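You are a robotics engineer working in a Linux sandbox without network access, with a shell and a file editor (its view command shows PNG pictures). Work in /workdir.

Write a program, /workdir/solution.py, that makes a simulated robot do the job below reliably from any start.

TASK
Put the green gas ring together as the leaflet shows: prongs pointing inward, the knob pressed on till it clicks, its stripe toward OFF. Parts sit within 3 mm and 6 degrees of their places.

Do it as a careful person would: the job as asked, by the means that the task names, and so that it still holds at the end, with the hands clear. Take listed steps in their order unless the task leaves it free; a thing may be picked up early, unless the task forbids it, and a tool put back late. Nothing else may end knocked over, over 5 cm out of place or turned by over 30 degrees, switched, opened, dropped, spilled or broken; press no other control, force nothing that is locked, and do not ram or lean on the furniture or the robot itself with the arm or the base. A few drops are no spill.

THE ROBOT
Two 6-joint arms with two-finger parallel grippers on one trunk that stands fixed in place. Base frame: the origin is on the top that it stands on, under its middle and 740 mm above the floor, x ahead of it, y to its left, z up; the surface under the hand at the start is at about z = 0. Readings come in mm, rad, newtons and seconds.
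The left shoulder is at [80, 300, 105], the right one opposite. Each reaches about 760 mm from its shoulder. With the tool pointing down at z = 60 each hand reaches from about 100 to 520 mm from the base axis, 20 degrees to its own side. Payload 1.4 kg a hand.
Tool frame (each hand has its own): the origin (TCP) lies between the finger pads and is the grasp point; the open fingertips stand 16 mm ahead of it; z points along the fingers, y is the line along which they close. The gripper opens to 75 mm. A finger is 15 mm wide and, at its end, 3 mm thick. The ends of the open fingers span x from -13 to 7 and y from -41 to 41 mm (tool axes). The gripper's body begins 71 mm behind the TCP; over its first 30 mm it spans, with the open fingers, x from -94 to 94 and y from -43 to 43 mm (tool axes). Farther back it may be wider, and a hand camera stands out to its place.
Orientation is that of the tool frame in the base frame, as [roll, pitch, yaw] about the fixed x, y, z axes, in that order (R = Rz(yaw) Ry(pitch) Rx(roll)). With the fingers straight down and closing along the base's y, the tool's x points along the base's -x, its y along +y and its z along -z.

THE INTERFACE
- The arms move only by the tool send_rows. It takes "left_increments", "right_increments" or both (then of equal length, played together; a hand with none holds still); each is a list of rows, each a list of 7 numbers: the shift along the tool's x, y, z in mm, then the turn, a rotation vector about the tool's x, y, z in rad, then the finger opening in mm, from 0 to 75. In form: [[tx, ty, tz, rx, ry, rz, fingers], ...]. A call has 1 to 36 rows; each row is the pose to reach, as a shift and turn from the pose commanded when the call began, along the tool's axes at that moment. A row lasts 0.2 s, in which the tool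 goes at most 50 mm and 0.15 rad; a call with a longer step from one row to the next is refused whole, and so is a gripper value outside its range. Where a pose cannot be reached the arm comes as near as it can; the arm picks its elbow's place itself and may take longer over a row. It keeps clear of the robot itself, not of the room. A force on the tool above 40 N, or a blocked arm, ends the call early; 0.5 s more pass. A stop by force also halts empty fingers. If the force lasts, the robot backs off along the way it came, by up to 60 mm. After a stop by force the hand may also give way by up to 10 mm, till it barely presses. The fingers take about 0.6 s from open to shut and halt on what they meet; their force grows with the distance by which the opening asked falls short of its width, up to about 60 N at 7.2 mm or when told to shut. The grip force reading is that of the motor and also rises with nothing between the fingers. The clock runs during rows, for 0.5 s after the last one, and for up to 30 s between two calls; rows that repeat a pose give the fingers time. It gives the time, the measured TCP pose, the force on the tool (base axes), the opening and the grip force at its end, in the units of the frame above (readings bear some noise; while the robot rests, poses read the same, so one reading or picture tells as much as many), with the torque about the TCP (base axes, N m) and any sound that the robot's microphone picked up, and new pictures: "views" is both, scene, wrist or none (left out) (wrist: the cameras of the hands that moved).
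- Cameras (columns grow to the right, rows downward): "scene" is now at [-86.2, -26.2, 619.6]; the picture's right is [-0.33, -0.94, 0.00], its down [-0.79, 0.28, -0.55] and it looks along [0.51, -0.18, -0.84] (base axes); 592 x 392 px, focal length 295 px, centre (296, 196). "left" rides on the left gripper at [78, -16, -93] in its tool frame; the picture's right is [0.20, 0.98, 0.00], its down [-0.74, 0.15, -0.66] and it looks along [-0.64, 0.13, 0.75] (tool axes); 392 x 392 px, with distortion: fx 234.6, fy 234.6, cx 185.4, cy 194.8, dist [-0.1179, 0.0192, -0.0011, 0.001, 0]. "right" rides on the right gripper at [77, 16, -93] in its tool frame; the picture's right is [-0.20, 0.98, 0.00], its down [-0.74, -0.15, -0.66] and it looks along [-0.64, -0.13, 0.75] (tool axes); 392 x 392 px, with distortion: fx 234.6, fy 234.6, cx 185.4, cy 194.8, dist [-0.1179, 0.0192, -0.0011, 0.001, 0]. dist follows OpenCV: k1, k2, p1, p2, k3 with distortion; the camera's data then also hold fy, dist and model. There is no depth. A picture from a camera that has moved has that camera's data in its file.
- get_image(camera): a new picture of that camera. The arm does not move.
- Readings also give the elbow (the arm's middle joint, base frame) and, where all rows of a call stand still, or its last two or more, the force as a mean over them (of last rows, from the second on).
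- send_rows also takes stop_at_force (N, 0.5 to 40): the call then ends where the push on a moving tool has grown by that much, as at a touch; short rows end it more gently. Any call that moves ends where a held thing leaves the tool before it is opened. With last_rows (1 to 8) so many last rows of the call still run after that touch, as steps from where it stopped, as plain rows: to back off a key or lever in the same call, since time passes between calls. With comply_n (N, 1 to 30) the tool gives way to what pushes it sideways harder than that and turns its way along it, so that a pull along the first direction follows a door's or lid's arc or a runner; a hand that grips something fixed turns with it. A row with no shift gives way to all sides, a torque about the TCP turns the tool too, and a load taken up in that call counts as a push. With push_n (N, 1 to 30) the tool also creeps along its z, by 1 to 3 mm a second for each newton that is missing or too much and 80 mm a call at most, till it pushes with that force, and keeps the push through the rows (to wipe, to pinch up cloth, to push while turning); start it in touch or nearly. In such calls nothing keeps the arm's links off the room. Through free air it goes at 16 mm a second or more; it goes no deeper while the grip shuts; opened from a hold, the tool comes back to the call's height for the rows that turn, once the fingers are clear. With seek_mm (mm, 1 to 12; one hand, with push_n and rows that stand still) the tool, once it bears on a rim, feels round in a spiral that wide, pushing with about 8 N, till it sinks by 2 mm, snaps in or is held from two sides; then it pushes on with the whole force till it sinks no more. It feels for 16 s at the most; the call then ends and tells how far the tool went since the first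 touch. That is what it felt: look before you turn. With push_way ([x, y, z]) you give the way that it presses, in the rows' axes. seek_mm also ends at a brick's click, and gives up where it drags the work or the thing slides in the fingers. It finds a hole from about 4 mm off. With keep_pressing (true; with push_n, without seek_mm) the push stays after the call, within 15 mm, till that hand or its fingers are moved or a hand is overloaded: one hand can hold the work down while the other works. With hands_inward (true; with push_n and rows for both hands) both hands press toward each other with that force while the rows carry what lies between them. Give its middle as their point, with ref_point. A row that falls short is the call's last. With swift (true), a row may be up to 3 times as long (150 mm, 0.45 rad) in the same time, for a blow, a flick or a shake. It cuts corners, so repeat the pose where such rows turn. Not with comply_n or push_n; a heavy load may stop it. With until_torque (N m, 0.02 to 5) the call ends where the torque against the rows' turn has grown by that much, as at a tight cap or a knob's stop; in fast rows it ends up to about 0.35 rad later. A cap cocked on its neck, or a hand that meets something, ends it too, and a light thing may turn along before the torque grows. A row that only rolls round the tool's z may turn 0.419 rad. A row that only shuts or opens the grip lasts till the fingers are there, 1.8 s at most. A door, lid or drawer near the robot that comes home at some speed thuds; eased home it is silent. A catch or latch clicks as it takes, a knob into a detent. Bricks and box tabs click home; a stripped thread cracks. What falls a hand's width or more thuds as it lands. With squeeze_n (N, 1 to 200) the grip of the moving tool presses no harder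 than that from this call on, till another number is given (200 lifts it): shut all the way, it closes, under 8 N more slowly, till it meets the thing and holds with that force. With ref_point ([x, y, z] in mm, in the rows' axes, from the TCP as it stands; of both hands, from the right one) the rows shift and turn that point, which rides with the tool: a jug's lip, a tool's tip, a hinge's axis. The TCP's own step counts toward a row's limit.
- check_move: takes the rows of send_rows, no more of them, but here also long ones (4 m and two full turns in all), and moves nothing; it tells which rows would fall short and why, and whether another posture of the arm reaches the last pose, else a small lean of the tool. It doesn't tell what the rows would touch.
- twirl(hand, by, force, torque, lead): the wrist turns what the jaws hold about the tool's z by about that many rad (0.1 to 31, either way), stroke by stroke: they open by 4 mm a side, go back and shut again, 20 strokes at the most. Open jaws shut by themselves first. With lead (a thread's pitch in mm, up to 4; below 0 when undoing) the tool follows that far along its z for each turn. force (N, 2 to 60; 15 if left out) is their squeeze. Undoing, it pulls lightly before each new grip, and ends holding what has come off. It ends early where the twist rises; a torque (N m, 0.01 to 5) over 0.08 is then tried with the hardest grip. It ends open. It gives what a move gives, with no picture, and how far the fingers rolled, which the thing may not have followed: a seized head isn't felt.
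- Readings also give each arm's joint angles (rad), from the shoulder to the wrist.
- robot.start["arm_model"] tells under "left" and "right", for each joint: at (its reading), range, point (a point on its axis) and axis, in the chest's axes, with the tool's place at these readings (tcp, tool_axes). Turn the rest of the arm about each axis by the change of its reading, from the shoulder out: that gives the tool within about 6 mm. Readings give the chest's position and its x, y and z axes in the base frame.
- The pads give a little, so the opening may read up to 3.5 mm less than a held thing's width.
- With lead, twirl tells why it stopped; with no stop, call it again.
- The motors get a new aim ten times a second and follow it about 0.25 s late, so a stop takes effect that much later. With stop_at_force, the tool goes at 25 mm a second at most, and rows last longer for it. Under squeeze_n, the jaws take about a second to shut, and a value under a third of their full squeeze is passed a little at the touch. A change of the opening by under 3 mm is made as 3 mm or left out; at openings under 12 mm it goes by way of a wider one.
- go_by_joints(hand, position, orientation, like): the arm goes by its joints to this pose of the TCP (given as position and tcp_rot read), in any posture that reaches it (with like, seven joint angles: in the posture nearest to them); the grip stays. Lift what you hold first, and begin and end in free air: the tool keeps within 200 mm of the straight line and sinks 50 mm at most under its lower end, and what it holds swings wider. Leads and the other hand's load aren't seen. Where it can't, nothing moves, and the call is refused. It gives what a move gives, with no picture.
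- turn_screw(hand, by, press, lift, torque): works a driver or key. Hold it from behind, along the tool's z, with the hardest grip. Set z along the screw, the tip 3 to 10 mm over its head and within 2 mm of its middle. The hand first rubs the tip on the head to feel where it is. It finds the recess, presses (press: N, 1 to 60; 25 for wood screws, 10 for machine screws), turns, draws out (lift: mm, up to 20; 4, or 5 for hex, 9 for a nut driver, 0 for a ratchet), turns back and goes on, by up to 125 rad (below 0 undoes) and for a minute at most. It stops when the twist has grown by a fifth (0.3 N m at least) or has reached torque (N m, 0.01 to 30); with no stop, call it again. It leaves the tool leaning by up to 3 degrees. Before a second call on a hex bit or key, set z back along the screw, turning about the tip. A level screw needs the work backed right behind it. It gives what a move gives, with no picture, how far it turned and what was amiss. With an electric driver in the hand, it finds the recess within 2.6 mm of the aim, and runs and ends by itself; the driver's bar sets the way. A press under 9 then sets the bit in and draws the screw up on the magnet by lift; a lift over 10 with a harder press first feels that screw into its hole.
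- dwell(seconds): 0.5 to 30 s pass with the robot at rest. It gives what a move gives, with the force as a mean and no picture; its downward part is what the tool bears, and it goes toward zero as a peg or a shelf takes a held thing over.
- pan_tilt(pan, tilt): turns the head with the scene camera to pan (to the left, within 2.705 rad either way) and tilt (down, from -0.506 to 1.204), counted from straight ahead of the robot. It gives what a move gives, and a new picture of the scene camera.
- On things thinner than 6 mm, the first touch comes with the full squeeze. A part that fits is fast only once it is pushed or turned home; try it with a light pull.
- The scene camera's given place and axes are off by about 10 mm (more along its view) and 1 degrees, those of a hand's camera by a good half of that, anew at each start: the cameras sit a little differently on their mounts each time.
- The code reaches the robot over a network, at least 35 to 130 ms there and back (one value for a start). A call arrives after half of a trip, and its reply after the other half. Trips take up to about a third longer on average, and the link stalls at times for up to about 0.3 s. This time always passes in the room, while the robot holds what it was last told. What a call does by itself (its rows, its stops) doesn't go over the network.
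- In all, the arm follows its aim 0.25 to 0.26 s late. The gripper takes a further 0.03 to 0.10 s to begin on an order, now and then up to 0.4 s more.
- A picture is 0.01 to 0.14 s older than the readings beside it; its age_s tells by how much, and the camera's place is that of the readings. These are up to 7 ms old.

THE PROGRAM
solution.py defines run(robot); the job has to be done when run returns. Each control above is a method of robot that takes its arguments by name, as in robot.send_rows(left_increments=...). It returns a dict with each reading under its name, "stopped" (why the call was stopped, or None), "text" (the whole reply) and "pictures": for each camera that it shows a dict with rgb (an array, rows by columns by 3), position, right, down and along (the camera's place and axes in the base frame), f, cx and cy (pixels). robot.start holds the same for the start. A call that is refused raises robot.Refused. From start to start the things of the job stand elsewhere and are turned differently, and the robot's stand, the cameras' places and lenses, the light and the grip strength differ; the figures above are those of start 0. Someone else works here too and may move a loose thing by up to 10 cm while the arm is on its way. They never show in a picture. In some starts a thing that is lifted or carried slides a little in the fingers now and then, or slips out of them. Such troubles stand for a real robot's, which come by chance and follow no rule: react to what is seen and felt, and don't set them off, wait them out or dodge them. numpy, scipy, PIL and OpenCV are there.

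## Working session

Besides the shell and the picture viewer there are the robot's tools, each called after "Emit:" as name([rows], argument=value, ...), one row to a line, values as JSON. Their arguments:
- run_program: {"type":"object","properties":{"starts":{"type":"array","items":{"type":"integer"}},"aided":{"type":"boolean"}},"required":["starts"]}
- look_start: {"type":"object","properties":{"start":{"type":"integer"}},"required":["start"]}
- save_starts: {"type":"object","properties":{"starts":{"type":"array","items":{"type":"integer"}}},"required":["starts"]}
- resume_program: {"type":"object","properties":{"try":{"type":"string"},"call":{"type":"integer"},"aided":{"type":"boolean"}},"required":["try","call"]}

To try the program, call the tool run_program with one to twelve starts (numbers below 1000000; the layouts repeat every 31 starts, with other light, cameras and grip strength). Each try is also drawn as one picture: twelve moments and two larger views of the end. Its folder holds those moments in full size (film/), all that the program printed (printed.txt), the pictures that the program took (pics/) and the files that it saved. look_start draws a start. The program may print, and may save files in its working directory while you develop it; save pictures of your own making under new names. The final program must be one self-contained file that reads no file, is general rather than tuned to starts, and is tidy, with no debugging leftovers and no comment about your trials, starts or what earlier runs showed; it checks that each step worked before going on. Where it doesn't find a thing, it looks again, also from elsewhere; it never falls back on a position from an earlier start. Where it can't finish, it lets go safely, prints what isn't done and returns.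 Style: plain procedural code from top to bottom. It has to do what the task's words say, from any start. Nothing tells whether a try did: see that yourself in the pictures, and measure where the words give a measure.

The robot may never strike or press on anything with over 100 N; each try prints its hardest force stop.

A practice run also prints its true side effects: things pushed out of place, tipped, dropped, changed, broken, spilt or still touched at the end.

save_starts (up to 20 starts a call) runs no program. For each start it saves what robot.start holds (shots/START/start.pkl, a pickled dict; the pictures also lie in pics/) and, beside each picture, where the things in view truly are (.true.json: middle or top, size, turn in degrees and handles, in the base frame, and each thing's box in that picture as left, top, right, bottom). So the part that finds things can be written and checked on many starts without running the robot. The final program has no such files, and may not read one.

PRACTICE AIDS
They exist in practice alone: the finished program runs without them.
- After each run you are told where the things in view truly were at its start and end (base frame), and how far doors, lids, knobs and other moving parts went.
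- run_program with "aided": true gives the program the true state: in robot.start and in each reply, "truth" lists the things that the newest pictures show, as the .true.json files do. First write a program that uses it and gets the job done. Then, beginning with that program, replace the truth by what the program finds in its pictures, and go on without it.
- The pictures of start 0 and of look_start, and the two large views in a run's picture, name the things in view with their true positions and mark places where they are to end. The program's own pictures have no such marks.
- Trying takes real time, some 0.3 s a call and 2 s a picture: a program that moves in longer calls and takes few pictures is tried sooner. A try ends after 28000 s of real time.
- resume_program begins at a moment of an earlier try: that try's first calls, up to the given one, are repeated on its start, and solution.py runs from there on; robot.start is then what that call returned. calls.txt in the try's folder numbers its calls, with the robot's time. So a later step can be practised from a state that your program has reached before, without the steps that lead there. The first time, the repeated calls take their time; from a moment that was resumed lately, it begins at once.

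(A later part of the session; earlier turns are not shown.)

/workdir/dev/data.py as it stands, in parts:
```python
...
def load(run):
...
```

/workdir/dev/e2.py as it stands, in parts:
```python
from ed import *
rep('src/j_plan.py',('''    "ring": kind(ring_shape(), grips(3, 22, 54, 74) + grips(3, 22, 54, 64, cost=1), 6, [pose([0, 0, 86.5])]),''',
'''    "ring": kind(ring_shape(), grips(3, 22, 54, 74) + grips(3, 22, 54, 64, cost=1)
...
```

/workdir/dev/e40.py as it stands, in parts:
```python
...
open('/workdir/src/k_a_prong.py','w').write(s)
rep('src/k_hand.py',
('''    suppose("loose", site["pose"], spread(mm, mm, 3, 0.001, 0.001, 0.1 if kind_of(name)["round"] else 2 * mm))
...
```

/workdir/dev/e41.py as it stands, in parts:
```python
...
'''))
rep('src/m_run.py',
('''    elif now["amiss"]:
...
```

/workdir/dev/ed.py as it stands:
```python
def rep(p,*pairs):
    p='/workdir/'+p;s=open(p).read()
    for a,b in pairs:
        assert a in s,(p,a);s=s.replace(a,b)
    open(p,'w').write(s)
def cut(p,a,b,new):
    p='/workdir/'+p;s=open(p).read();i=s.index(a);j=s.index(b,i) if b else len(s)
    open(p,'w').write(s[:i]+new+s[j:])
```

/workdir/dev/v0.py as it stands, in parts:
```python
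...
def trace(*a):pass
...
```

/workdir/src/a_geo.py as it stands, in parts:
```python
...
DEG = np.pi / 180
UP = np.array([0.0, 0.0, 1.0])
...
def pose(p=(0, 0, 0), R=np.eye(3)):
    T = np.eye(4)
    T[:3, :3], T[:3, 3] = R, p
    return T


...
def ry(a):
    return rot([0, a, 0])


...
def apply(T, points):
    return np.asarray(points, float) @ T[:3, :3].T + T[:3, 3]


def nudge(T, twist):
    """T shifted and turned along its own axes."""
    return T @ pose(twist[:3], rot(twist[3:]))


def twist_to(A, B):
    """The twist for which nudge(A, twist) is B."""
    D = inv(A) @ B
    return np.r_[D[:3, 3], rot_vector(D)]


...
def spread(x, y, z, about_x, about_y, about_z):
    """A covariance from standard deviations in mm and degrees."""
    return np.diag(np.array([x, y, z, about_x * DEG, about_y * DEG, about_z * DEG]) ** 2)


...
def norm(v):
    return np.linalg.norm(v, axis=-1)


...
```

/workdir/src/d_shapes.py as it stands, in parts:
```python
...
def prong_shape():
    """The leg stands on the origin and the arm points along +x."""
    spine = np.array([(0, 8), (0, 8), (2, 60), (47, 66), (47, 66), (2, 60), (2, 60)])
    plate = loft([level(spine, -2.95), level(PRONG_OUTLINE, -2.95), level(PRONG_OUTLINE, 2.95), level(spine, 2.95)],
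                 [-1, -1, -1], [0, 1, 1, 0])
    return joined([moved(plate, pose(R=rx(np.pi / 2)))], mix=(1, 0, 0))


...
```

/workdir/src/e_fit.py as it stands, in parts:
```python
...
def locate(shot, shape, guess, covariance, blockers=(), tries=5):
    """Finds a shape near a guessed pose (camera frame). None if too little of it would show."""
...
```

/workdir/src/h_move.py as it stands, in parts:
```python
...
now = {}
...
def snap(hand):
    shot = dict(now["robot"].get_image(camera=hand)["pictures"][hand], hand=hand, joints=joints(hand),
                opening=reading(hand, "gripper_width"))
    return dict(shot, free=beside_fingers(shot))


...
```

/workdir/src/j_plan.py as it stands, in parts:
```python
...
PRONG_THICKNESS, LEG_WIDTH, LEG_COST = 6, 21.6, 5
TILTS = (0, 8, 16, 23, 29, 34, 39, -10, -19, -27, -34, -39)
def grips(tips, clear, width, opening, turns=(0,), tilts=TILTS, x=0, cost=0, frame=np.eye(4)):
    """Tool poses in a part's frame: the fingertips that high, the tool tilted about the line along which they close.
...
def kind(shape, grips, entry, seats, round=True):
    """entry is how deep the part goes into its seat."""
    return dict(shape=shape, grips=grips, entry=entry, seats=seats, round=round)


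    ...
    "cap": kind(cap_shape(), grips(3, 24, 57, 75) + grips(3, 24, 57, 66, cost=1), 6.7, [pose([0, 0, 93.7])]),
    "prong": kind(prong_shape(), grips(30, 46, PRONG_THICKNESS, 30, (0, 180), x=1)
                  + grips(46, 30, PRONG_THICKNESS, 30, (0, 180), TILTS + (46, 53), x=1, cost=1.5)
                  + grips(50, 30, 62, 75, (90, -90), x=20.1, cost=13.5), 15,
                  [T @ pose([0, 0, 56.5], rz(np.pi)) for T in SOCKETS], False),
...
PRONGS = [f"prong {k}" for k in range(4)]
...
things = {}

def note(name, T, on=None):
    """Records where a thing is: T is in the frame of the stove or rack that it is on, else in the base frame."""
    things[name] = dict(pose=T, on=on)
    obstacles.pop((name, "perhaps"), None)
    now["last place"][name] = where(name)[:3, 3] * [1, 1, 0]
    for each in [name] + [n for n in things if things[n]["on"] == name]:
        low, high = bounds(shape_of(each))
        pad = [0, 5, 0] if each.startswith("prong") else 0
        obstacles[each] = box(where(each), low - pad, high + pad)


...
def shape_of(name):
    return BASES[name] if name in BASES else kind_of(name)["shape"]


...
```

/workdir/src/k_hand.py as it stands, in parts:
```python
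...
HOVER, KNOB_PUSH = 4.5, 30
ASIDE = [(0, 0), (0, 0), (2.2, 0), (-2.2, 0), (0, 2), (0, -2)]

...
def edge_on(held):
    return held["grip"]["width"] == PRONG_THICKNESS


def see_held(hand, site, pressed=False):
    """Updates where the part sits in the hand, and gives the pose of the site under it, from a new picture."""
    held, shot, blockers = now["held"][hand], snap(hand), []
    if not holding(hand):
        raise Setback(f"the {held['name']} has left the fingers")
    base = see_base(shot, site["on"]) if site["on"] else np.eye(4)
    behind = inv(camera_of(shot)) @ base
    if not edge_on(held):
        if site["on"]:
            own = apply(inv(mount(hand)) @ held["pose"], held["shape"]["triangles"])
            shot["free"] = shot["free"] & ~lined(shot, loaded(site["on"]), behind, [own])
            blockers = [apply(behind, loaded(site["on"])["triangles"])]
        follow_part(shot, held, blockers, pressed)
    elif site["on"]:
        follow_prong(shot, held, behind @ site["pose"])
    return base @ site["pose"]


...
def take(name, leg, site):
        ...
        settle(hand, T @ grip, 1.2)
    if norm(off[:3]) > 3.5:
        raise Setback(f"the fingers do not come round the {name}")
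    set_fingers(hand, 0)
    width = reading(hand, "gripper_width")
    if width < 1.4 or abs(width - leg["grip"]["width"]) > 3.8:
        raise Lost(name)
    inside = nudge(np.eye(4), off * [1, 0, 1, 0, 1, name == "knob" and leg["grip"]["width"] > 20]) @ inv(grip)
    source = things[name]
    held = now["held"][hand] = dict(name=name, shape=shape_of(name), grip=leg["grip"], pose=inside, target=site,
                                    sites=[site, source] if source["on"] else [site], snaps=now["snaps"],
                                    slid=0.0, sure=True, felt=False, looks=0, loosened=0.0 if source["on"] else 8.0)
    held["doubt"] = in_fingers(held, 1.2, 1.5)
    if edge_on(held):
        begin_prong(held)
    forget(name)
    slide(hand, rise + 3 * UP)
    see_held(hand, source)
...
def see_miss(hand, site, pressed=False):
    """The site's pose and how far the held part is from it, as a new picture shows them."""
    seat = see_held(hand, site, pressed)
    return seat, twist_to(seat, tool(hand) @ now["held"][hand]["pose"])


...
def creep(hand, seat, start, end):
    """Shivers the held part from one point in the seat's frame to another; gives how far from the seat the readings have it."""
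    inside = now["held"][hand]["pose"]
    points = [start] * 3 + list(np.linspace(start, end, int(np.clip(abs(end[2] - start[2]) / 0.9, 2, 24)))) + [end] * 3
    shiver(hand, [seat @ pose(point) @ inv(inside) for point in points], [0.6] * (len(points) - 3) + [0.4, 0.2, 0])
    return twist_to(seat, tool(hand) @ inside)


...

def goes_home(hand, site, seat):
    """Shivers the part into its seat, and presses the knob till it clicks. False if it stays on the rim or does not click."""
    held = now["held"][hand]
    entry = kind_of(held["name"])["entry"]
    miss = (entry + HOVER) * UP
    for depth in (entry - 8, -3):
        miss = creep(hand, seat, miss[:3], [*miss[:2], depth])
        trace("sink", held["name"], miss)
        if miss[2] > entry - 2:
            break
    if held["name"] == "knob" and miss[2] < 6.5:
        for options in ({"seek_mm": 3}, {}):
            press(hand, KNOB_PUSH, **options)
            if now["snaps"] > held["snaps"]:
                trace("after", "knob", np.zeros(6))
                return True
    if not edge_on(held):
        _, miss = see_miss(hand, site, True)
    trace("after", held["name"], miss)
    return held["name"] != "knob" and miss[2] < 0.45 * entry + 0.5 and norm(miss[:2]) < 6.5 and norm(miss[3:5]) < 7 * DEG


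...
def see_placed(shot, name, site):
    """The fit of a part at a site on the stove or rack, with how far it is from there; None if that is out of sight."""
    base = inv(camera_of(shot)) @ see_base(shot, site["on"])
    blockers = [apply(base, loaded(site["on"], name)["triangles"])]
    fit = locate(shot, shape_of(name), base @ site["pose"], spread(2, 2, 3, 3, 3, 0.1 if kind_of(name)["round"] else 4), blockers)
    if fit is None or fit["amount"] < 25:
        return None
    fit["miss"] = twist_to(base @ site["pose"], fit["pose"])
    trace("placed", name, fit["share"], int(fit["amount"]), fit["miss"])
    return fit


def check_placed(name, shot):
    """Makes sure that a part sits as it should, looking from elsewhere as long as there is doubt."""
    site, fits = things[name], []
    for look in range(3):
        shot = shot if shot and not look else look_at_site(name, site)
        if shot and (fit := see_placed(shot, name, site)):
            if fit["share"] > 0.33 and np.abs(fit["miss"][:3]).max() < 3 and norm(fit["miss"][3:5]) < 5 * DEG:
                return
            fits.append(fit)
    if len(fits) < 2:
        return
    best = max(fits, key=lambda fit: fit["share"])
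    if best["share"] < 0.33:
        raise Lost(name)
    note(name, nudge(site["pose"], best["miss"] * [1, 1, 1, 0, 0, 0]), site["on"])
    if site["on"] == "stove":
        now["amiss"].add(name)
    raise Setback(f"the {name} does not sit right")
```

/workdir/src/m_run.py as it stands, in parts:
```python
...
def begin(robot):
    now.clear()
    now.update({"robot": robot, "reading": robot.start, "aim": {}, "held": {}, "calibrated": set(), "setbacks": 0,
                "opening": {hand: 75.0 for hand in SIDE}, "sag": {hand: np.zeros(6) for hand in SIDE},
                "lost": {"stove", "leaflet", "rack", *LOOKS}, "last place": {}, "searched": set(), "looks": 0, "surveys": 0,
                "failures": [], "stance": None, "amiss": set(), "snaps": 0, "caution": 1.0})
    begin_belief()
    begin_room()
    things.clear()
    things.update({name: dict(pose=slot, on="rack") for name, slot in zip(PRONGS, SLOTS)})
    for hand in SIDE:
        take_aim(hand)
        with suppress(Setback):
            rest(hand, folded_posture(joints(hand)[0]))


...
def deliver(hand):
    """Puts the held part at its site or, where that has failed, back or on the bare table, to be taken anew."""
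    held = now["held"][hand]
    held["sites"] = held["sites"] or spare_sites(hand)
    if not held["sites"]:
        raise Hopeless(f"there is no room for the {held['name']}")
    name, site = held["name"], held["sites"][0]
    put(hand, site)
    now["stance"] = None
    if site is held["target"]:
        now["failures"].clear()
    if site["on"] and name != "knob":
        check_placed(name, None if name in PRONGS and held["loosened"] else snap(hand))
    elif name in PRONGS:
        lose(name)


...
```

```bash
cd /workdir/dev; export OMP_NUM_THREADS=1 OPENBLAS_NUM_THREADS=1; cat q45.py; grep -n "LEG prong\|SETBACK\|FELT\|placed prong" ../runs/031_start173/trace.txt | cut -c1-150 | head -70
```

```text
import glob,re
import numpy as np
n=0;rows=[]
for d in sorted(glob.glob('/workdir/runs/02[3-9]*')+glob.glob('/workdir/runs/03*')):
    try:L=open(d+'/trace.txt').read().split('\n')
    except:continue
    leg=None;first=None;tr=None;done=False
    for l in L:
        w=l.split()
        if len(w)<3:continue
        if w[2]=='LEG':leg=l if w[3]=='prong' else None;first=None;done=False;felt=None
        if not leg:continue
        if w[2]=='true':
            v=[np.array(x.split(),float) for x in re.findall(r'\[(.*?)\]',l)];t=l.split(']')[-1].split();tr=(v[0],v[1],float(t[0]))
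            if first is None:first=tr
        if w[2]=='align' and not done and tr:
            v=np.array(re.findall(r'\[(.*?)\]',l)[-1].split(),float)
            if abs(v[2]-19.5)<5 and np.hypot(v[3],v[4])<1.5:
                done=True;n+=1
                if tr[2]>=3 or abs(tr[1][2]-first[1][2])>3.5:print(d[-12:],w[1],' '.join(leg.split()[5:9]),'first tilt',first[2],'dz',first[1][2],'-> tilt',tr[2],'dz',tr[1][2],'in tool',first[0],tr[0])
print(n)
224:386 #59 LEG prong 2 left 2.43 8 7 stove [-62.  62.]
248:421 #63 FELT 6.14 5.86
268:450 #67 placed prong 2 0.84 161 [ 0.54 -0.05  0.45  0.49 -0.24  0.45]
271:456 #68 LEG prong 2 left 2.01 0 7 stove [ 62. -62.]
310:522 #76 FELT 7.42 -0.70
379:610 #86 FELT 0.10 0.65
425:660 #93 SETBACK the prong 2 does not go into its place
446:703 #97 placed prong 2 0.64 142 [ 0.03  1.64  4.07  0.62  6.83 -0.22]
449:707 #98 placed prong 2 0.77 154 [-0.08 -0.55  5.39 -0.36  6.7  -1.43]
452:710 #99 placed prong 2 0.69 126 [-0.35  1.42  4.05  0.31  7.1  -0.05]
453:710 #99 SETBACK the prong 2 does not sit right
456:718 #100 LEG prong 2 left 2.34 0 7 stove [-62.  62.]
485:760 #107 placed prong 2 0.38 154 [-0.53  1.56  0.18  0.4  -0.89  8.27]
487:764 #108 LEG prong 2 left 1.97 0 7 stove [ 62. -62.]
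510:806 #113 FELT 3.54 20.79
533:836 #117 placed prong 2 0.74 112 [-0.68 -1.39  6.98  0.78 14.87  2.87]
536:839 #118 placed prong 2 0.52 160 [-0.32 -1.75  7.07 -0.05 13.86  5.24]
539:841 #119 placed prong 2 0.65 175 [-0.74 -1.32  7.52 -0.17 15.36  2.78]
540:841 #119 SETBACK the prong 2 does not sit right
543:848 #120 LEG prong 2 left 1.43 8 7 stove [ 62. -62.]
587:909 #129 FELT 2.28 0.42
610:939 #133 placed prong 2 0.78 149 [-0.55 -2.31  7.07 -2.19 15.26  0.99]
613:943 #134 placed prong 2 0.56 161 [ 3.31 -1.44  4.62  1.49 10.59  6.62]
616:947 #135 placed prong 2 0.23 155 [ 1.64  0.63  1.22 -2.17  6.14  1.58]
617:947 #135 SETBACK the prong 2 does not sit right
620:953 #136 LEG prong 2 left 1.44 8 7 stove [ 62. -62.]
658:996 #144 placed prong 2 0.43 153 [-1.8   0.57  2.18  2.24 -5.84  9.12]
661:1002 #145 placed prong 2 0.27 148 [ 1.03  0.19  1.58 -1.86  7.25  4.27]
664:1004 #146 placed prong 2 0.28 156 [ 1.   -0.02  2.51 -0.52  9.55  5.52]
665:1004 #146 SETBACK the prong 2 does not sit right
668:1010 #147 LEG prong 2 left 1.41 8 7 stove [ 62. -62.]
703:1054 #154 placed prong 2 0.32 96 [ 0.73 -0.11 -0.43  0.64  2.25  9.63]
706:1059 #155 placed prong 2 0.27 144 [ 1.39  1.08 -1.86 -3.08  4.82  0.26]
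709:1062 #156 placed prong 2 0.47 169 [ 1.89  0.55  4.77 -2.03 10.81  8.02]
710:1062 #156 SETBACK the prong 2 does not sit right
713:1069 #157 LEG prong 2 left 1.43 8 7 stove [ 62. -62.]
744:1108 #164 FELT 0.21 11.14
767:1136 #168 placed prong 2 0.23 158 [ 2.61  0.6   0.83 -0.68  6.68  1.8 ]
770:1139 #169 placed prong 2 0.31 133 [ 1.12 -0.33  2.49 -2.06  7.9   1.61]
773:1143 #170 placed prong 2 0.39 159 [-0.77  0.69  1.92  3.52 10.17  2.49]
774:1143 #170 SETBACK the prong 2 does not sit right
```

```bash
cd /workdir/dev; export OMP_NUM_THREADS=1 OPENBLAS_NUM_THREADS=1; python3 q45.py | cut -c1-200; sed -n 271,425p ../runs/031_start173/trace.txt | grep -v "settle\|  fit" | cut -c1-140 | head -70
```

```text
/026_start32 #64 left 7.05 0 6 first tilt 1.0 dz -17.9 -> tilt 1.0 dz -2.8 in tool [-30.  -12.7  46.3] [-1.6 -5.2 46.4]
/026_start48 #154 right 7.64 8 6 first tilt 0.0 dz 0.4 -> tilt 3.0 dz -2.4 in tool [23.5  1.8 25.9] [19.6 -0.6 27.9]
/026_start48 #184 right 9.72 8 6 first tilt 1.0 dz 0.3 -> tilt 3.0 dz -1.5 in tool [23.   1.8 25.4] [20.1 -0.2 26.1]
/026_start70 #62 right 7.19 23 6 first tilt 1.0 dz 1.0 -> tilt 1.0 dz -10.1 in tool [-11.9   0.1  36.5] [-9.4 -1.6 45.5]
/026_start70 #123 right 7.21 23 6 first tilt 0.0 dz -15.5 -> tilt 1.0 dz -2.4 in tool [-4.  -2.3 51. ] [-2.3 -3.3 54.6]
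/027_start14 #68 left 7.32 8 7 first tilt 2.0 dz 2.1 -> tilt 0.0 dz -2.9 in tool [-14.2  -1.   13. ] [-19.7  -5.3  16.4]
s/027_start2 #73 right 7.09 16 7 first tilt 2.0 dz 2.0 -> tilt 1.0 dz -3.0 in tool [-23.7  -0.3  18.5] [-21.3  -4.6  20.3]
/027_start23 #77 left 7.53 23 7 first tilt 0.0 dz -1.0 -> tilt 7.0 dz -5.0 in tool [19.5 -3.4  7.6] [26.9 -0.3 12.8]
s/027_start5 #99 left 6.58 0 7 first tilt 1.0 dz 0.8 -> tilt 1.0 dz -3.1 in tool [-27.7   4.9  10.7] [-22.4   5.7  13.7]
/027_start70 #73 right 7.29 23 7 first tilt 2.0 dz 1.7 -> tilt 1.0 dz -3.8 in tool [-17.1   0.8  19.9] [-16.3  -1.8  24. ]
/027_start70 #94 right 7.30 23 7 first tilt 2.0 dz 1.1 -> tilt 0.0 dz -3.7 in tool [-16.7  -0.8  21.3] [-15.4  -1.1  24.1]
/027_start70 #122 right 6.73 23 7 first tilt 2.0 dz 0.0 -> tilt 1.0 dz -3.6 in tool [-15.9  -0.6  22.2] [-15.1  -0.7  24.9]
/027_start79 #106 right 10.88 46 6 first tilt 0.0 dz 1.2 -> tilt 0.0 dz -4.5 in tool [-7.9  4.2 45.4] [ 6.3  4.3 38.3]
028_start103 #87 left 6.68 8 7 first tilt 1.0 dz -1.4 -> tilt 3.0 dz 2.3 in tool [20.6 -3.2 10.4] [20.2  2.5  7.7]
028_start115 #101 right 10.27 -10 7 first tilt 1.0 dz 0.8 -> tilt 2.0 dz -6.4 in tool [-23.8   0.1   8.2] [-24.9   3.6  13.6]
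/028_start97 #92 right 7.12 16 7 first tilt 29.0 dz -27.6 -> tilt 26.0 dz -9.1 in tool [-19.5  -3.5  48.5] [-19.   -6.3  48.4]
/028_start97 #132 right 7.32 23 7 first tilt 72.0 dz -23.8 -> tilt 63.0 dz 13.0 in tool [-14.2  -3.9  46.5] [-16.7  -6.8  43.8]
/028_start97 #163 right 7.63 29 7 first tilt 72.0 dz -24.1 -> tilt 58.0 dz 10.8 in tool [-10.7  -6.5  48.8] [-14.5  -7.6  44. ]
/028_start97 #191 right 8.02 34 7 first tilt 72.0 dz -24.0 -> tilt 52.0 dz 13.3 in tool [-6.  -5.1 49. ] [-12.4  -9.1  43.7]
030_start134 #119 right 6.46 16 7 first tilt 1.0 dz 1.2 -> tilt 1.0 dz -2.6 in tool [-19.4   0.9  17.3] [-16.5   1.6  18.9]
030_start137 #91 left 7.23 0 7 first tilt 0.0 dz -3.3 -> tilt 4.0 dz -4.1 in tool [16.   5.  13.8] [22.9 -9.3 13.8]
030_start151 #100 right 6.33 16 7 first tilt 1.0 dz 1.6 -> tilt 0.0 dz -2.2 in tool [-18.6   4.1  17.5] [-19.3   0.7  19.7]
030_start154 #70 right 6.95 16 7 first tilt 2.0 dz 1.7 -> tilt 0.0 dz -2.6 in tool [-15.2 -11.5  17.4] [-10.8  -5.8  19.7]
031_start157 #70 right 2.05 16 7 first tilt 1.0 dz 1.1 -> tilt 0.0 dz -4.0 in tool [-23.6  -1.3  19.5] [-20.4  -5.8  22.1]
031_start157 #87 right 1.41 16 7 first tilt 1.0 dz 2.0 -> tilt 3.0 dz -3.6 in tool [-24.9  -0.9  18.6] [-18.3  -5.1  28.1]
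031_start157 #118 right 1.41 16 7 first tilt 1.0 dz -0.0 -> tilt 0.0 dz -4.0 in tool [-22.4   0.3  20.5] [-19.4  -3.8  22.3]
031_start159 #106 right 2.20 8 7 first tilt 1.0 dz 1.4 -> tilt 1.0 dz -2.4 in tool [-22.4  -4.7  14.9] [-20.6  -7.5  15.9]
031_start163 #69 right 2.29 23 7 first tilt 2.0 dz 2.3 -> tilt 0.0 dz -4.1 in tool [-17.    2.3  19.2] [-14.6   0.4  22.8]
031_start163 #79 left 2.50 16 7 first tilt 0.0 dz 2.1 -> tilt 0.0 dz -2.2 in tool [20.7  2.9  5.2] [18.4  1.   7.3]
031_start163 #88 right 2.30 23 7 first tilt 2.0 dz 0.7 -> tilt 1.0 dz -3.7 in tool [-15.2   0.9  21.1] [-14.9   0.7  25.1]
031_start163 #115 right 1.72 23 7 first tilt 2.0 dz 1.4 -> tilt 0.0 dz -3.9 in tool [-16.3  -0.   20.7] [-15.7   0.6  24.2]
031_start172 #93 right 2.60 8 7 first tilt 1.0 dz 1.6 -> tilt 5.0 dz -5.8 in tool [18.7  3.8 10.6] [20.8 -3.7 16.7]
031_start172 #112 right 5.87 46 6 first tilt 0.0 dz 1.2 -> tilt 3.0 dz -3.5 in tool [ 1.4 -3.9 39. ] [ 7.9 -0.8 44.9]
031_start172 #122 right 18.35 39 62 first tilt 1.0 dz -5.4 -> tilt 2.0 dz -0.3 in tool [16.9  0.3 35.8] [17.4 -0.4 34.1]
031_start173 #64 left 2.43 8 7 first tilt 1.0 dz -7.6 -> tilt 0.0 dz -1.0 in tool [-21.1  11.4  23.3] [-14.5   3.2  21.8]
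031_start173 #76 left 2.01 0 7 first tilt 1.0 dz -2.7 -> tilt 9.0 dz -9.5 in tool [14.5 -3.4 14.1] [24.3  7.6 20.5]
031_start173 #106 left 2.34 0 7 first tilt 7.0 dz -5.3 -> tilt 7.0 dz -5.0 in tool [17.2 -3.6 17.7] [17.  -3.5 17.8]
031_start173 #114 left 1.97 0 7 first tilt 6.0 dz 0.0 -> tilt 13.0 dz -0.7 in tool [17.1 -4.5 11.6] [26.6  7.7 15.9]
031_start173 #129 left 1.43 8 7 first tilt 18.0 dz -6.3 -> tilt 17.0 dz -6.4 in tool [32.7  6.3 12.7] [33.2  5.7 13.2]
031_start173 #143 left 1.44 8 7 first tilt 18.0 dz -6.7 -> tilt 17.0 dz -7.5 in tool [33.3  5.5 15.2] [33.8  6.1 16. ]
031_start173 #153 left 1.41 8 7 first tilt 17.0 dz -1.8 -> tilt 17.0 dz -4.7 in tool [33.2  7.3  9.7] [33.5  6.2 10.1]
031_start173 #165 left 1.43 8 7 first tilt 18.0 dz -5.2 -> tilt 19.0 dz -5.1 in tool [29.7  6.1 13.5] [30.3  6.6 13.3]
031_start176 #111 left 7.05 53 6 first tilt 0.0 dz -6.9 -> tilt 1.0 dz -2.8 in tool [15.7 -4.6 34.5] [11.7 -3.6 39.3]
031_start177 #73 right 4.67 -10 7 first tilt 1.0 dz 0.9 -> tilt 1.0 dz -2.7 in tool [-22.4   0.6   8.9] [-22.2   3.2  14.6]
031_start177 #89 right 6.06 -10 7 first tilt 1.0 dz 1.5 -> tilt 1.0 dz -2.3 in tool [-21.7   1.3   8.6] [-22.1  -1.5  20.1]
258
456 #68 LEG prong 2 left 2.01 0 7 stove [ 62. -62.]
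474 #71 grip prong 2 [-0.7  -2.17 -0.86  0.69 -0.16 -0.16]
479 #72 grip prong 2 [ 0.06 -0.71 -0.63  0.17 -0.    0.13]
484 #73    true [14.5 -3.4 14.1] [-1.2  5.7 -2.7] 1 139.00 5.20
484 #73    prong 1.16 1.06 -0.45 True
493 #74    true [24.3  7.6 20.5] [ 1.8  8.4 -8.2] 10 -40.00 5.20
493 #74    prong 0.47 -0.27 0.34 True
493 #74 align prong 2 [-0.23  0.04 70.73  0.15  1.23  0.39]
498 #75    true [25.   7.  21.2] [ 0.1  9.1 -9.2] 9 -41.00 5.20
498 #75    prong -0.45 -0.29 0.14 True
498 #75 align prong 2 [-1.33  0.09 30.14  0.28 -0.26  0.2 ]
502 #76    true [24.3  7.6 20.5] [ 1.1  9.3 -9.5] 9 -41.00 5.20
502 #76    prong -0.70 -0.22 0.14 True
502 #76 align prong 2 [-0.21 -0.22 21.17 -0.33 -0.21 -0.43]
507 #76 sink prong 2 [-0.39 -0.99 19.42 -0.96  0.96 -0.05]
507 #76 after prong 2 [-0.39 -0.99 19.42 -0.96  0.96 -0.05]
521 #76 press left joints allow a turn about the tool's z of: [1.222, -2.967] [3.7, 0.4, 4.9]
522 #76 FELT 7.42 -0.70
523 #77    true [24.1  7.6 21.1] [ 1.3  8.9 -2.3] 9 -41.00 5.20
523 #77    prong -0.37 -0.32 0.24 True
523 #77 align prong 2 [-8.21  3.69 18.    0.34  0.31  0.36]
527 #78    true [24.2  6.2 20.6] [ 0.3  8.  -2. ] 9 -41.00 5.20
527 #78    prong -0.13 -0.47 0.37 True
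527 #78 align prong 2 [-0.39  0.29 30.89  0.16  0.15 -0.02]
532 #79    true [24.5  6.4 20.4] [ 0.2  8.5 -1.6] 9 -41.00 5.20
532 #79    prong 1.27 2.48 -0.99 True
532 #79 align prong 2 [ 2.99 -1.13 20.42 -0.47 -1.48  0.01]
536 #80    true [24.8  6.  20.9] [ 1.3  6.9 -1.3] 10 -41.00 5.20
536 #80    prong 0.89 1.38 -0.37 True
536 #80 align prong 2 [ 0.19  0.98 20.53  0.19  0.57 -0.21]
541 #80 sink prong 2 [-0.58 -0.79 11.64 -0.37  0.45  0.17]
546 #80 sink prong 2 [-0.23 -1.87 10.85 -1.22  0.88  0.03]
546 #80 after prong 2 [-0.23 -1.87 10.85 -1.22  0.88  0.03]
552 #81    true [25.4  6.9 20.5] [ 0.9  8.5 -1. ] 10 -41.00 5.20
552 #81    prong -1.75 -2.96 1.54 True
552 #81 align prong 2 [-5.74 -2.02 30.79  0.33  2.15  0.18]
556 #82    true [24.6  6.2 20.3] [-1.4  9.6 -2.5] 8 -41.00 5.20
556 #82    prong 0.57 1.86 -0.41 True
556 #82 align prong 2 [ 4.36  0.2  31.77 -0.32 -1.83 -0.3 ]
561 #83    true [24.4  6.2 20.3] [ 1.4  7.  -1.2] 10 -41.00 5.20
561 #83    prong 1.40 2.64 -0.96 True
561 #83 align prong 2 [ 0.62 -0.27 18.23 -0.17 -0.75  0.02]
566 #83 sink prong 2 [-0.54 -1.24 10.13 -0.56  0.14  0.12]
570 #83 sink prong 2 [-0.46 -2.05  9.33 -0.94  0.8   0.12]
570 #83 after prong 2 [-0.46 -2.05  9.33 -0.94  0.8   0.12]
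576 #84    true [24.9  7.  20.5] [ 2.   7.6 -0.8] 11 -41.00 5.20
576 #84    prong -1.30 -3.25 1.59 True
576 #84 align prong 2 [-4.28 -1.98 31.7  -0.08  2.64 -0.28]
581 #85    true [23.9  6.9 20.5] [-0.7  9.8 -2.3] 8 -41.00 5.20
581 #85    prong -0.09 -0.12 -0.06 True
581 #85 align prong 2 [ 2.54 -0.7  18.62 -0.21 -1.42  0.46]
586 #86    true [24.2  6.6 21.1] [ 0.6  8.3 -2.5] 9 -41.00 5.20
586 #86    prong 0.65 1.44 -0.37 True
586 #86 align prong 2 [ 1.48  0.27 17.85  0.06 -0.56 -0.05]
590 #86 sink prong 2 [-0.01 -1.42 11.68 -0.31  0.36  0.11]
595 #86 sink prong 2 [-0.03 -2.16 10.96 -0.86  1.08 -0.02]
595 #86 after prong 2 [-0.03 -2.16 10.96 -0.86  1.08 -0.02]
609 #86 press left joints allow a turn about the tool's z of: [1.222, -2.967] [4.1, 0.2, 3.4]
610 #86 FELT 0.10 0.65
611 #87    true [24.9  7.1 20.7] [ 0.5  9.  -1.9] 10 -41.00 5.20
611 #87    prong -0.46 -2.15 1.66 True
611 #87 align prong 2 [-10.87   3.85  17.82   0.47   2.11  -0.  ]
616 #88    true [23.7  5.8 21.5] [-0.4  8.1 -2.3] 8 -41.00 5.20
616 #88    prong -0.31 -2.63 2.07 True
616 #88 align prong 2 [-1.33  0.43 33.11 -0.22  0.48 -0.11]
620 #89    true [24.4  5.8 21.3] [-1.1  8.8 -1.8] 7 -41.00 5.20
620 #89    prong 0.16 1.00 -0.12 True
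620 #89 align prong 2 [ 2.98  0.43 17.16  0.35 -2.08 -0.17]
625 #90    true [24.4  5.9 20.8] [ 0.8  7.2 -1.7] 9 -41.00 5.20
625 #90    prong 1.02 1.65 -0.44 True
```

```bash
cd /workdir/dev; export OMP_NUM_THREADS=1 OPENBLAS_NUM_THREADS=1; cat > q53.py <<'E'
from v0 import *
import os,sys
npr=len(shape_of('prong')['edges'])
def best_fit(s,f,mode):
    g=f['guess']
    if mode==0:return locate(s,f['shape'],g,spread(2,2,3,3,3,4),f['blockers'])
    if mode==1:return locate(s,f['shape'],g,spread(2,1.5,4,2,8,2),f['blockers'],tries=8)
    fits=[locate(s,f['shape'],g@pose([0,0,z],ry(a*DEG)),spread(2,1.5,3,2,4,2),f['blockers']) for z,a in((0,0),(6,12))]
    return max([x for x in fits if x],key=lambda x:x['merit'],default=None)
stats=[]
for d in sys.argv[1:]:
    P=pickle.load(open('/workdir/runs/'+d+'/log.pkl','rb'))
    for i,x in enumerate(P['shots']):
        for f in x['fits']:
            if len(f['shape']['edges'])!=npr or x.get('held') or not f['blockers'] or f['fit'] is None or f['fit']['amount']<25:continue
            s=dict(x['shot']);s['free']=np.unpackbits(f['free'])[:s['free'].size].reshape(s['free'].shape)>0
            c=apply(f['C']@f['guess'],[20,0,34]);t=min([t for t in x['truth'] if 'prong' in t['name']],key=lambda t:norm(c-t['centre']))
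            R=[best_fit(s,f,m) for m in range(3)];tw=[twist_to(f['guess'],r['pose'])/[1,1,1,DEG,DEG,DEG] for r in R]
            if t['tilt']>2 or max(np.abs(w[3:5]).max() for w in tw)>3:print(d[-3:],i,'true',t['tilt'],*['| %.2f %s'%(r['share'],w.round(0).astype(int)) for r,w in zip(R,tw)])
            stats.append([t['tilt']]+[np.hypot(*w[3:5]) for w in tw])
A=np.array(stats);print(len(A),np.sqrt(((A[:,1:]-A[:,:1])**2).mean(0)))
E
(python3 q53.py 031_start173 031_start172 031_start157 031_start158 > /tmp/a.txt & python3 q53.py 031_start159 031_start163 031_start167 031_start176 031_start177 031_start179 031_start181 030_start137 > /tmp/b.txt; wait); cat /tmp/a.txt /tmp/b.txt
```

```text
173 97 true 7 | 0.64 [0 2 4 1 7 0] | 0.64 [0 1 4 0 7 0] | 0.64 [-1  0  5  1  7  0]
173 98 true 7 | 0.77 [ 0 -1  5  0  7 -1] | 0.77 [ 0  0  6  0  7 -1] | 0.78 [0 0 6 1 7 0]
173 99 true 7 | 0.69 [0 1 4 0 7 0] | 0.70 [-1  1  4  0  7  0] | 0.70 [-1  0  5  0  8  0]
173 107 true 6 | 0.38 [-1  2  0  0 -1  8] | 0.47 [ 0  1 -1 -3  3  0] | 0.52 [-1  0  4  0  8 -1]
173 117 true 17 | 0.74 [-1 -1  7  1 15  3] | 0.80 [-1 -1  7  1 16  2] | 0.80 [-1 -1  8  1 16  2]
173 118 true 17 | 0.52 [ 0 -2  7  0 14  5] | 0.56 [-1 -2  8  0 17  0] | 0.55 [-1 -1  8  0 17  0]
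173 119 true 17 | 0.65 [-1 -1  8  0 15  3] | 0.67 [-1 -1  8  0 16  1] | 0.67 [-1 -1  8  0 16  1]
173 133 true 17 | 0.78 [-1 -2  7 -2 15  1] | 0.84 [-1 -1  8 -1 17  1] | 0.84 [-1 -1  8 -1 17  1]
173 134 true 17 | 0.56 [ 3 -1  5  1 11  7] | 0.75 [-2 -1  8  0 17  1] | 0.76 [-2  0  9  0 17  1]
173 135 true 17 | 0.23 [ 2  1  1 -2  6  2] | 0.67 [-1 -1  8 -1 17  1] | 0.67 [-1 -1  8 -1 17  1]
173 144 true 17 | 0.43 [-2  1  2  2 -6  9] | 0.34 [-1  0  2  1 -9  2] | 0.36 [ 1  0  6  0 13  2]
173 145 true 17 | 0.27 [ 1  0  2 -2  7  4] | 0.48 [-2 -2  4  0 16  0] | 0.64 [-1 -1  8 -1 16  0]
173 146 true 17 | 0.28 [ 1  0  3 -1 10  6] | 0.42 [-2 -1  5  0 14  3] | 0.61 [-2 -1  8  0 17  0]
173 154 true 17 | 0.32 [ 1  0  0  1  2 10] | 0.33 [-1  1  2  1 -6  1] | 0.39 [ 1  0  8  0 15  1]
173 155 true 19 | 0.27 [ 1  1 -2 -3  5  0] | 0.67 [-2 -1  4 -2 20 -1] | 0.75 [-2 -1  8 -5 18 -1]
173 156 true 19 | 0.47 [ 2  1  5 -2 11  8] | 0.62 [-2  0  5 -2 16 -1] | 0.65 [-2  0  6 -3 16 -1]
173 168 true 17 | 0.23 [ 3  1  1 -1  7  2] | 0.39 [-2 -1  3  1 14  2] | 0.57 [-2 -1  8 -1 17  0]
173 169 true 17 | 0.31 [ 1  0  2 -2  8  2] | 0.58 [-2 -1  4 -1 16  0] | 0.73 [-1 -1  8 -1 17  0]
173 170 true 17 | 0.39 [-1  1  2  4 10  2] | 0.71 [-2  1  8  0 16  1] | 0.72 [-2  0  8  0 16  1]
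172 69 true 0 | 0.40 [0 0 0 0 0 0] | 0.39 [0 0 0 0 0 0] | 0.27 [ 0  2  6  1 11 -2]
172 113 true 0 | 0.75 [1 0 1 0 1 0] | 0.59 [1 0 0 0 1 0] | 0.71 [-1 -2 -1  1 11 -9]
157 71 true 0 | 0.28 [0 0 0 0 0 0] | 0.25 [ 0  0 -2  0 -5 -2] | 0.23 [-1  0 -1 -1 -3  0]
157 80 true 0 | 0.56 [-1  1  2  0 -4  5] | 0.58 [  2   1  -8   0 -10   5] | 0.55 [-1  1  2  0 -5  5]
157 99 true 0 | 0.48 [-2  0  3  0 -7  6] | 0.48 [-1  0  2  0 -9  5] | 0.46 [ 0 -1  0  0  0  1]
157 119 true 0 | 0.26 [ 0 -2 -1  0  0 -8] | 0.25 [ 0  0  0 -2 -7  0] | 0.25 [-1  0  0 -1 -4  0]
158 80 true 0 | 0.51 [-2  1  2  0 -5  6] | 0.51 [-1  1  5  0 -4  6] | 0.49 [-1  1  2  0 -5  6]
158 88 true 0 | 0.30 [ 0  0  0  0  0 -1] | 0.28 [ 0  1  0 -4 -1  0] | 0.26 [-2 -3  0  1 -5  4]
158 109 true 0 | 0.32 [ 0  0  0  0  0 -1] | 0.26 [  0   1   0  -1 -11   0] | 0.25 [ 0  0 -1 -1 -2  2]
158 118 true 0 | 0.46 [-3  1  3  1 -8  7] | 0.46 [ -2   1   4   1 -15   6] | 0.43 [0 0 0 0 0 0]
158 130 true 0 | 0.26 [-1 -3  0  1 -1  6] | 0.27 [  0   1   0   0 -11   0] | 0.26 [ 0  0  0 -1 -4  1]
59 [4.72 4.08 2.69]
159 72 true 0 | 0.30 [ 0 -2  0  0  1 -8] | 0.25 [  0   1   0  -1 -11  -1] | 0.29 [ 0  0  4  2 11  1]
159 89 true 0 | 0.27 [ 0 -1  0  0  1 -9] | 0.27 [  0   1   0  -1 -11  -1] | 0.25 [ 0  0  5  1 12  1]
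159 99 true 0 | 0.57 [0 1 1 1 0 2] | 0.67 [-1  0  2  1 -9  2] | 0.66 [-1  0  3  1 -6  2]
159 107 true 0 | 0.28 [ 0 -1  0  0  0 -8] | 0.24 [ 0  1 -1 -1 -9 -1] | 0.23 [-1  0 -1 -1 -4  0]
159 131 true 0 | 0.29 [ 0 -1 -1  0  1 -8] | 0.21 [ 0  0 -1 -1 -6  0] | 0.24 [ 0  0  8  4 12 -2]
163 80 true 0 | 0.46 [ 0  0 -3 -1 -4  5] | 0.58 [ 0  1 -3  0 -4  5] | 0.58 [ 0  1 -3  0 -4  5]
163 89 true 0 | 0.31 [ 0  0  0  0  0 -1] | 0.26 [  0   1  -2  -1 -12   0] | 0.31 [ 0  0  0  0  0 -1]
163 98 true 0 | 0.54 [-1  1  1  0 -5  6] | 0.55 [-1  1  2  1 -9  6] | 0.53 [-1  0  1  0 -5  5]
167 79 true 0 | 0.58 [-1 -1  2 -1 -4 -6] | 0.57 [ 0 -1  1 -1 -7 -6] | 0.60 [-1 -1  4  0  5 -6]
167 97 true 0 | 0.27 [-1 -2 -2  4 -1  0] | 0.32 [ -2   1   0  -4 -24   2] | 0.26 [-1 -2 -1  3 -4  0]
176 91 true 0 | 0.30 [ 0 -2  0  0  1 -9] | 0.24 [ 0  0  0 -1 -5  0] | 0.26 [0 0 0 0 0 1]
176 102 true 0 | 0.56 [0 1 1 0 1 4] | 0.56 [-1  1  2  0 -9  4] | 0.56 [0 1 1 0 1 4]
176 112 true 0 | 0.64 [ 0  1 -2  0  0  5] | 0.65 [-1  1  0  0  5  4] | 0.67 [-1  1 -1  0  8  4]
176 120 true 0 | 0.24 [0 0 0 0 0 2] | 0.24 [ 0  1  0  0 -4  1] | 0.24 [ 0  0  0  0 -1  1]
179 78 true 0 | 0.32 [0 2 0 1 0 8] | 0.26 [ 0 -1 -2  1 -9  1] | 0.27 [-1  0 -2  1 -8  1]
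179 89 true 0 | 0.31 [0 1 0 0 1 7] | 0.26 [  0  -1  -1   1 -11   0] | 0.26 [ 0  0  0  0 -1 -2]
181 82 true 0 | 0.45 [ 0  0 -4  0 -3 -9] | 0.63 [ 0  1 -1  0  1  0] | 0.63 [ 0  1 -1  0  1  0]
181 91 true 0 | 0.24 [ -1  -1  -3   1   1 -10] | 0.26 [  0   1   0  -1 -11  -1] | 0.25 [-1  0  4  2  9  0]
181 101 true 0 | 0.50 [ -2  -2   2  -1  -7 -10] | 0.56 [-1  0 -1  0  1  0] | 0.45 [-1  0  5  1  5  1]
137 84 true 0 | 0.56 [-1  1  1  0 -2  8] | 0.52 [ 0  1 -2  0 -1  7] | 0.46 [-1  1  7 -1  9  8]
91 [1.51 4.43 3.17]
```

```bash
cd /workdir/dev; export OMP_NUM_THREADS=1 OPENBLAS_NUM_THREADS=1; cat > e3.py <<'E'
from ed import *
rep('src/j_plan.py',
('''    "prong": kind(prong_shape(), grips(30, 46, PRONG_THICKNESS, 30, (0, 180), x=1)
                  + grips(46, 30, PRONG_THICKNESS, 30, (0, 180), TILTS + (46, 53), x=1, cost=1.5)
''','''    "prong": kind(prong_shape(), [grip for turn, x in ((0, 1), (180, 4.5)) for grip in grips(30, 46, PRONG_THICKNESS, 30, [turn], x=x)
                                  + grips(46, 30, PRONG_THICKNESS, 30, [turn], TILTS + (46, 53), x=x, cost=1.5)]
'''),
('''def note(name, T, on=None):
    """Records where a thing is: T is in the frame of the stove or rack that it is on, else in the base frame."""
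    things[name] = dict(pose=T, on=on)
''','''def note(name, T, on=None, miss=np.zeros(6)):
    """Records where a thing is: at T but for a miss. T is in the frame of the stove or rack that it is on, else in the base frame."""
    things[name] = dict(pose=nudge(T, miss), on=on, seat=T)
'''))
rep('src/m_run.py',
('''dict(pose=slot, on="rack") for name''','''dict(pose=slot, on="rack", seat=slot) for name'''),
('''None if name in PRONGS and held["loosened"] else snap(hand)''','''None if name in PRONGS else snap(hand)'''))
rep('src/k_hand.py',
('''    source = things[name]
''','''    source = dict(pose=things[name]["seat"], on=things[name]["on"])
'''),
('''    if fit is None or fit["amount"] < 25:
        return None
''','''    if fit is None or fit["amount"] < 25:
        return None
    if name in PRONGS and (wedged := locate(shot, shape_of(name), base @ site["pose"] @ WEDGED, spread(2, 1.5, 3, 2, 4, 2), blockers)):
        fit = wedged if wedged["share"] > fit["share"] + 0.08 else fit
'''),
('''    note(name, nudge(site["pose"], best["miss"] * [1, 1, 1, 0, 0, 0]), site["on"])
''','''    note(name, site["pose"], site["on"], best["miss"] * [1, 1, 1, 0, name in PRONGS, 0])
'''),
('''ASIDE = [''','''WEDGED = pose(6 * UP, ry(12 * DEG))
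ASIDE = ['''),
('''def goes_home(hand, site, seat):''','''def rock(hand, seat, miss, deep):
    """A prong that has swung in the fingers jams on its way in; rocking it upright lets it sink that deep."""
    held = now["held"][hand]
    inside = held["pose"]
    for lean in (8, -6):
        held["pose"] = inside @ pose(R=ry(lean * DEG))
        miss = creep(hand, seat, miss[:3], [*miss[:2], -3])
        trace("rock", lean, miss)
        if miss[2] < deep:
            return miss
    held["pose"] = inside
    return creep(hand, seat, miss[:3], miss[:3])


def goes_home(hand, site, seat):'''),
('''    miss = (entry + HOVER) * UP
''','''    miss, deep = (entry + HOVER) * UP, 0.45 * entry + 0.5
'''),
('''    if not edge_on(held):
        _, miss = see_miss(hand, site, True)
''','''    if not edge_on(held):
        _, miss = see_miss(hand, site, True)
    elif deep < miss[2] < entry - 2:
        miss = rock(hand, seat, miss, deep)
'''),
('''miss[2] < 0.45 * entry + 0.5 and''','''miss[2] < deep and'''))
E
python3 e3.py; cat t8.py; grep -h "after prong" ../runs/03[01]_*/trace.txt | python3 -c "
import sys,re,numpy as np
z=[float(re.findall(r'\[(.*?)\]',l)[-1].split()[2]) for l in sys.stdin];print(np.histogram(z,np.arange(-5,25,2)))"
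```

```text
CAP=3000;MAXSET=10
DROP=dict(rng=None,on=False,plan=None,count={})
def plan_drops(rng):return {'prong':[int(rng.integers(0,5))],'knob':[0]}
_carry=carry
def carry(hand,site):
    if DROP['rng'] is None:
        DROP['rng']=np.random.default_rng(int(abs(sum(now['robot'].start['left_position'])*10+now['robot'].start['pictures']['scene']['position'][0]*100)));DROP['plan']=plan_drops(DROP['rng'])
    k=now['held'][hand]['name'].split()[0];c=DROP['count'].get(k,0);DROP['count'][k]=c+1
    DROP['on']=c in DROP['plan'].get(k,())
    try:return _carry(hand,site)
    finally:DROP['on']=False
_move=move
def move(hand,aims):
    if DROP['on'] and hand in now['held']:
        DROP['on']=False;f=DROP['rng'].uniform(0,1)**1.3;name=now['held'][hand]['name']
        _move(hand,aims[:max(1,int(f*len(aims)))])
        set_fingers(hand,min(75,reading(hand,'gripper_width')+8));set_fingers(hand,0)
        trace('INJECT',name,f,tool(hand)[:3,3].round())
        raise Setback('injected drop')
    _move(hand,aims)
_note_prong=note_prong
def note_prong(name,T):
    c=apply(T,sum(bounds(shape_of(name)))/2)
    ts=[t for t in TRUTH[0] or [] if 'prong' in t['name']]
    trace('PRONG at',c.round(1),round(np.arccos(T[2,2])/DEG),T[2,:3],*[(t['centre'],t.get('tilt')) for t in sorted(ts,key=lambda t:norm(c-t['centre']))[:1]])
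    _note_prong(name,T)
(array([ 0,  5, 55, 42,  4,  6,  1,  4,  1,  6,  1,  0,  1,  0]), array([-5, -3, -1,  1,  3,  5,  7,  9, 11, 13, 15, 17, 19, 21, 23]))
```

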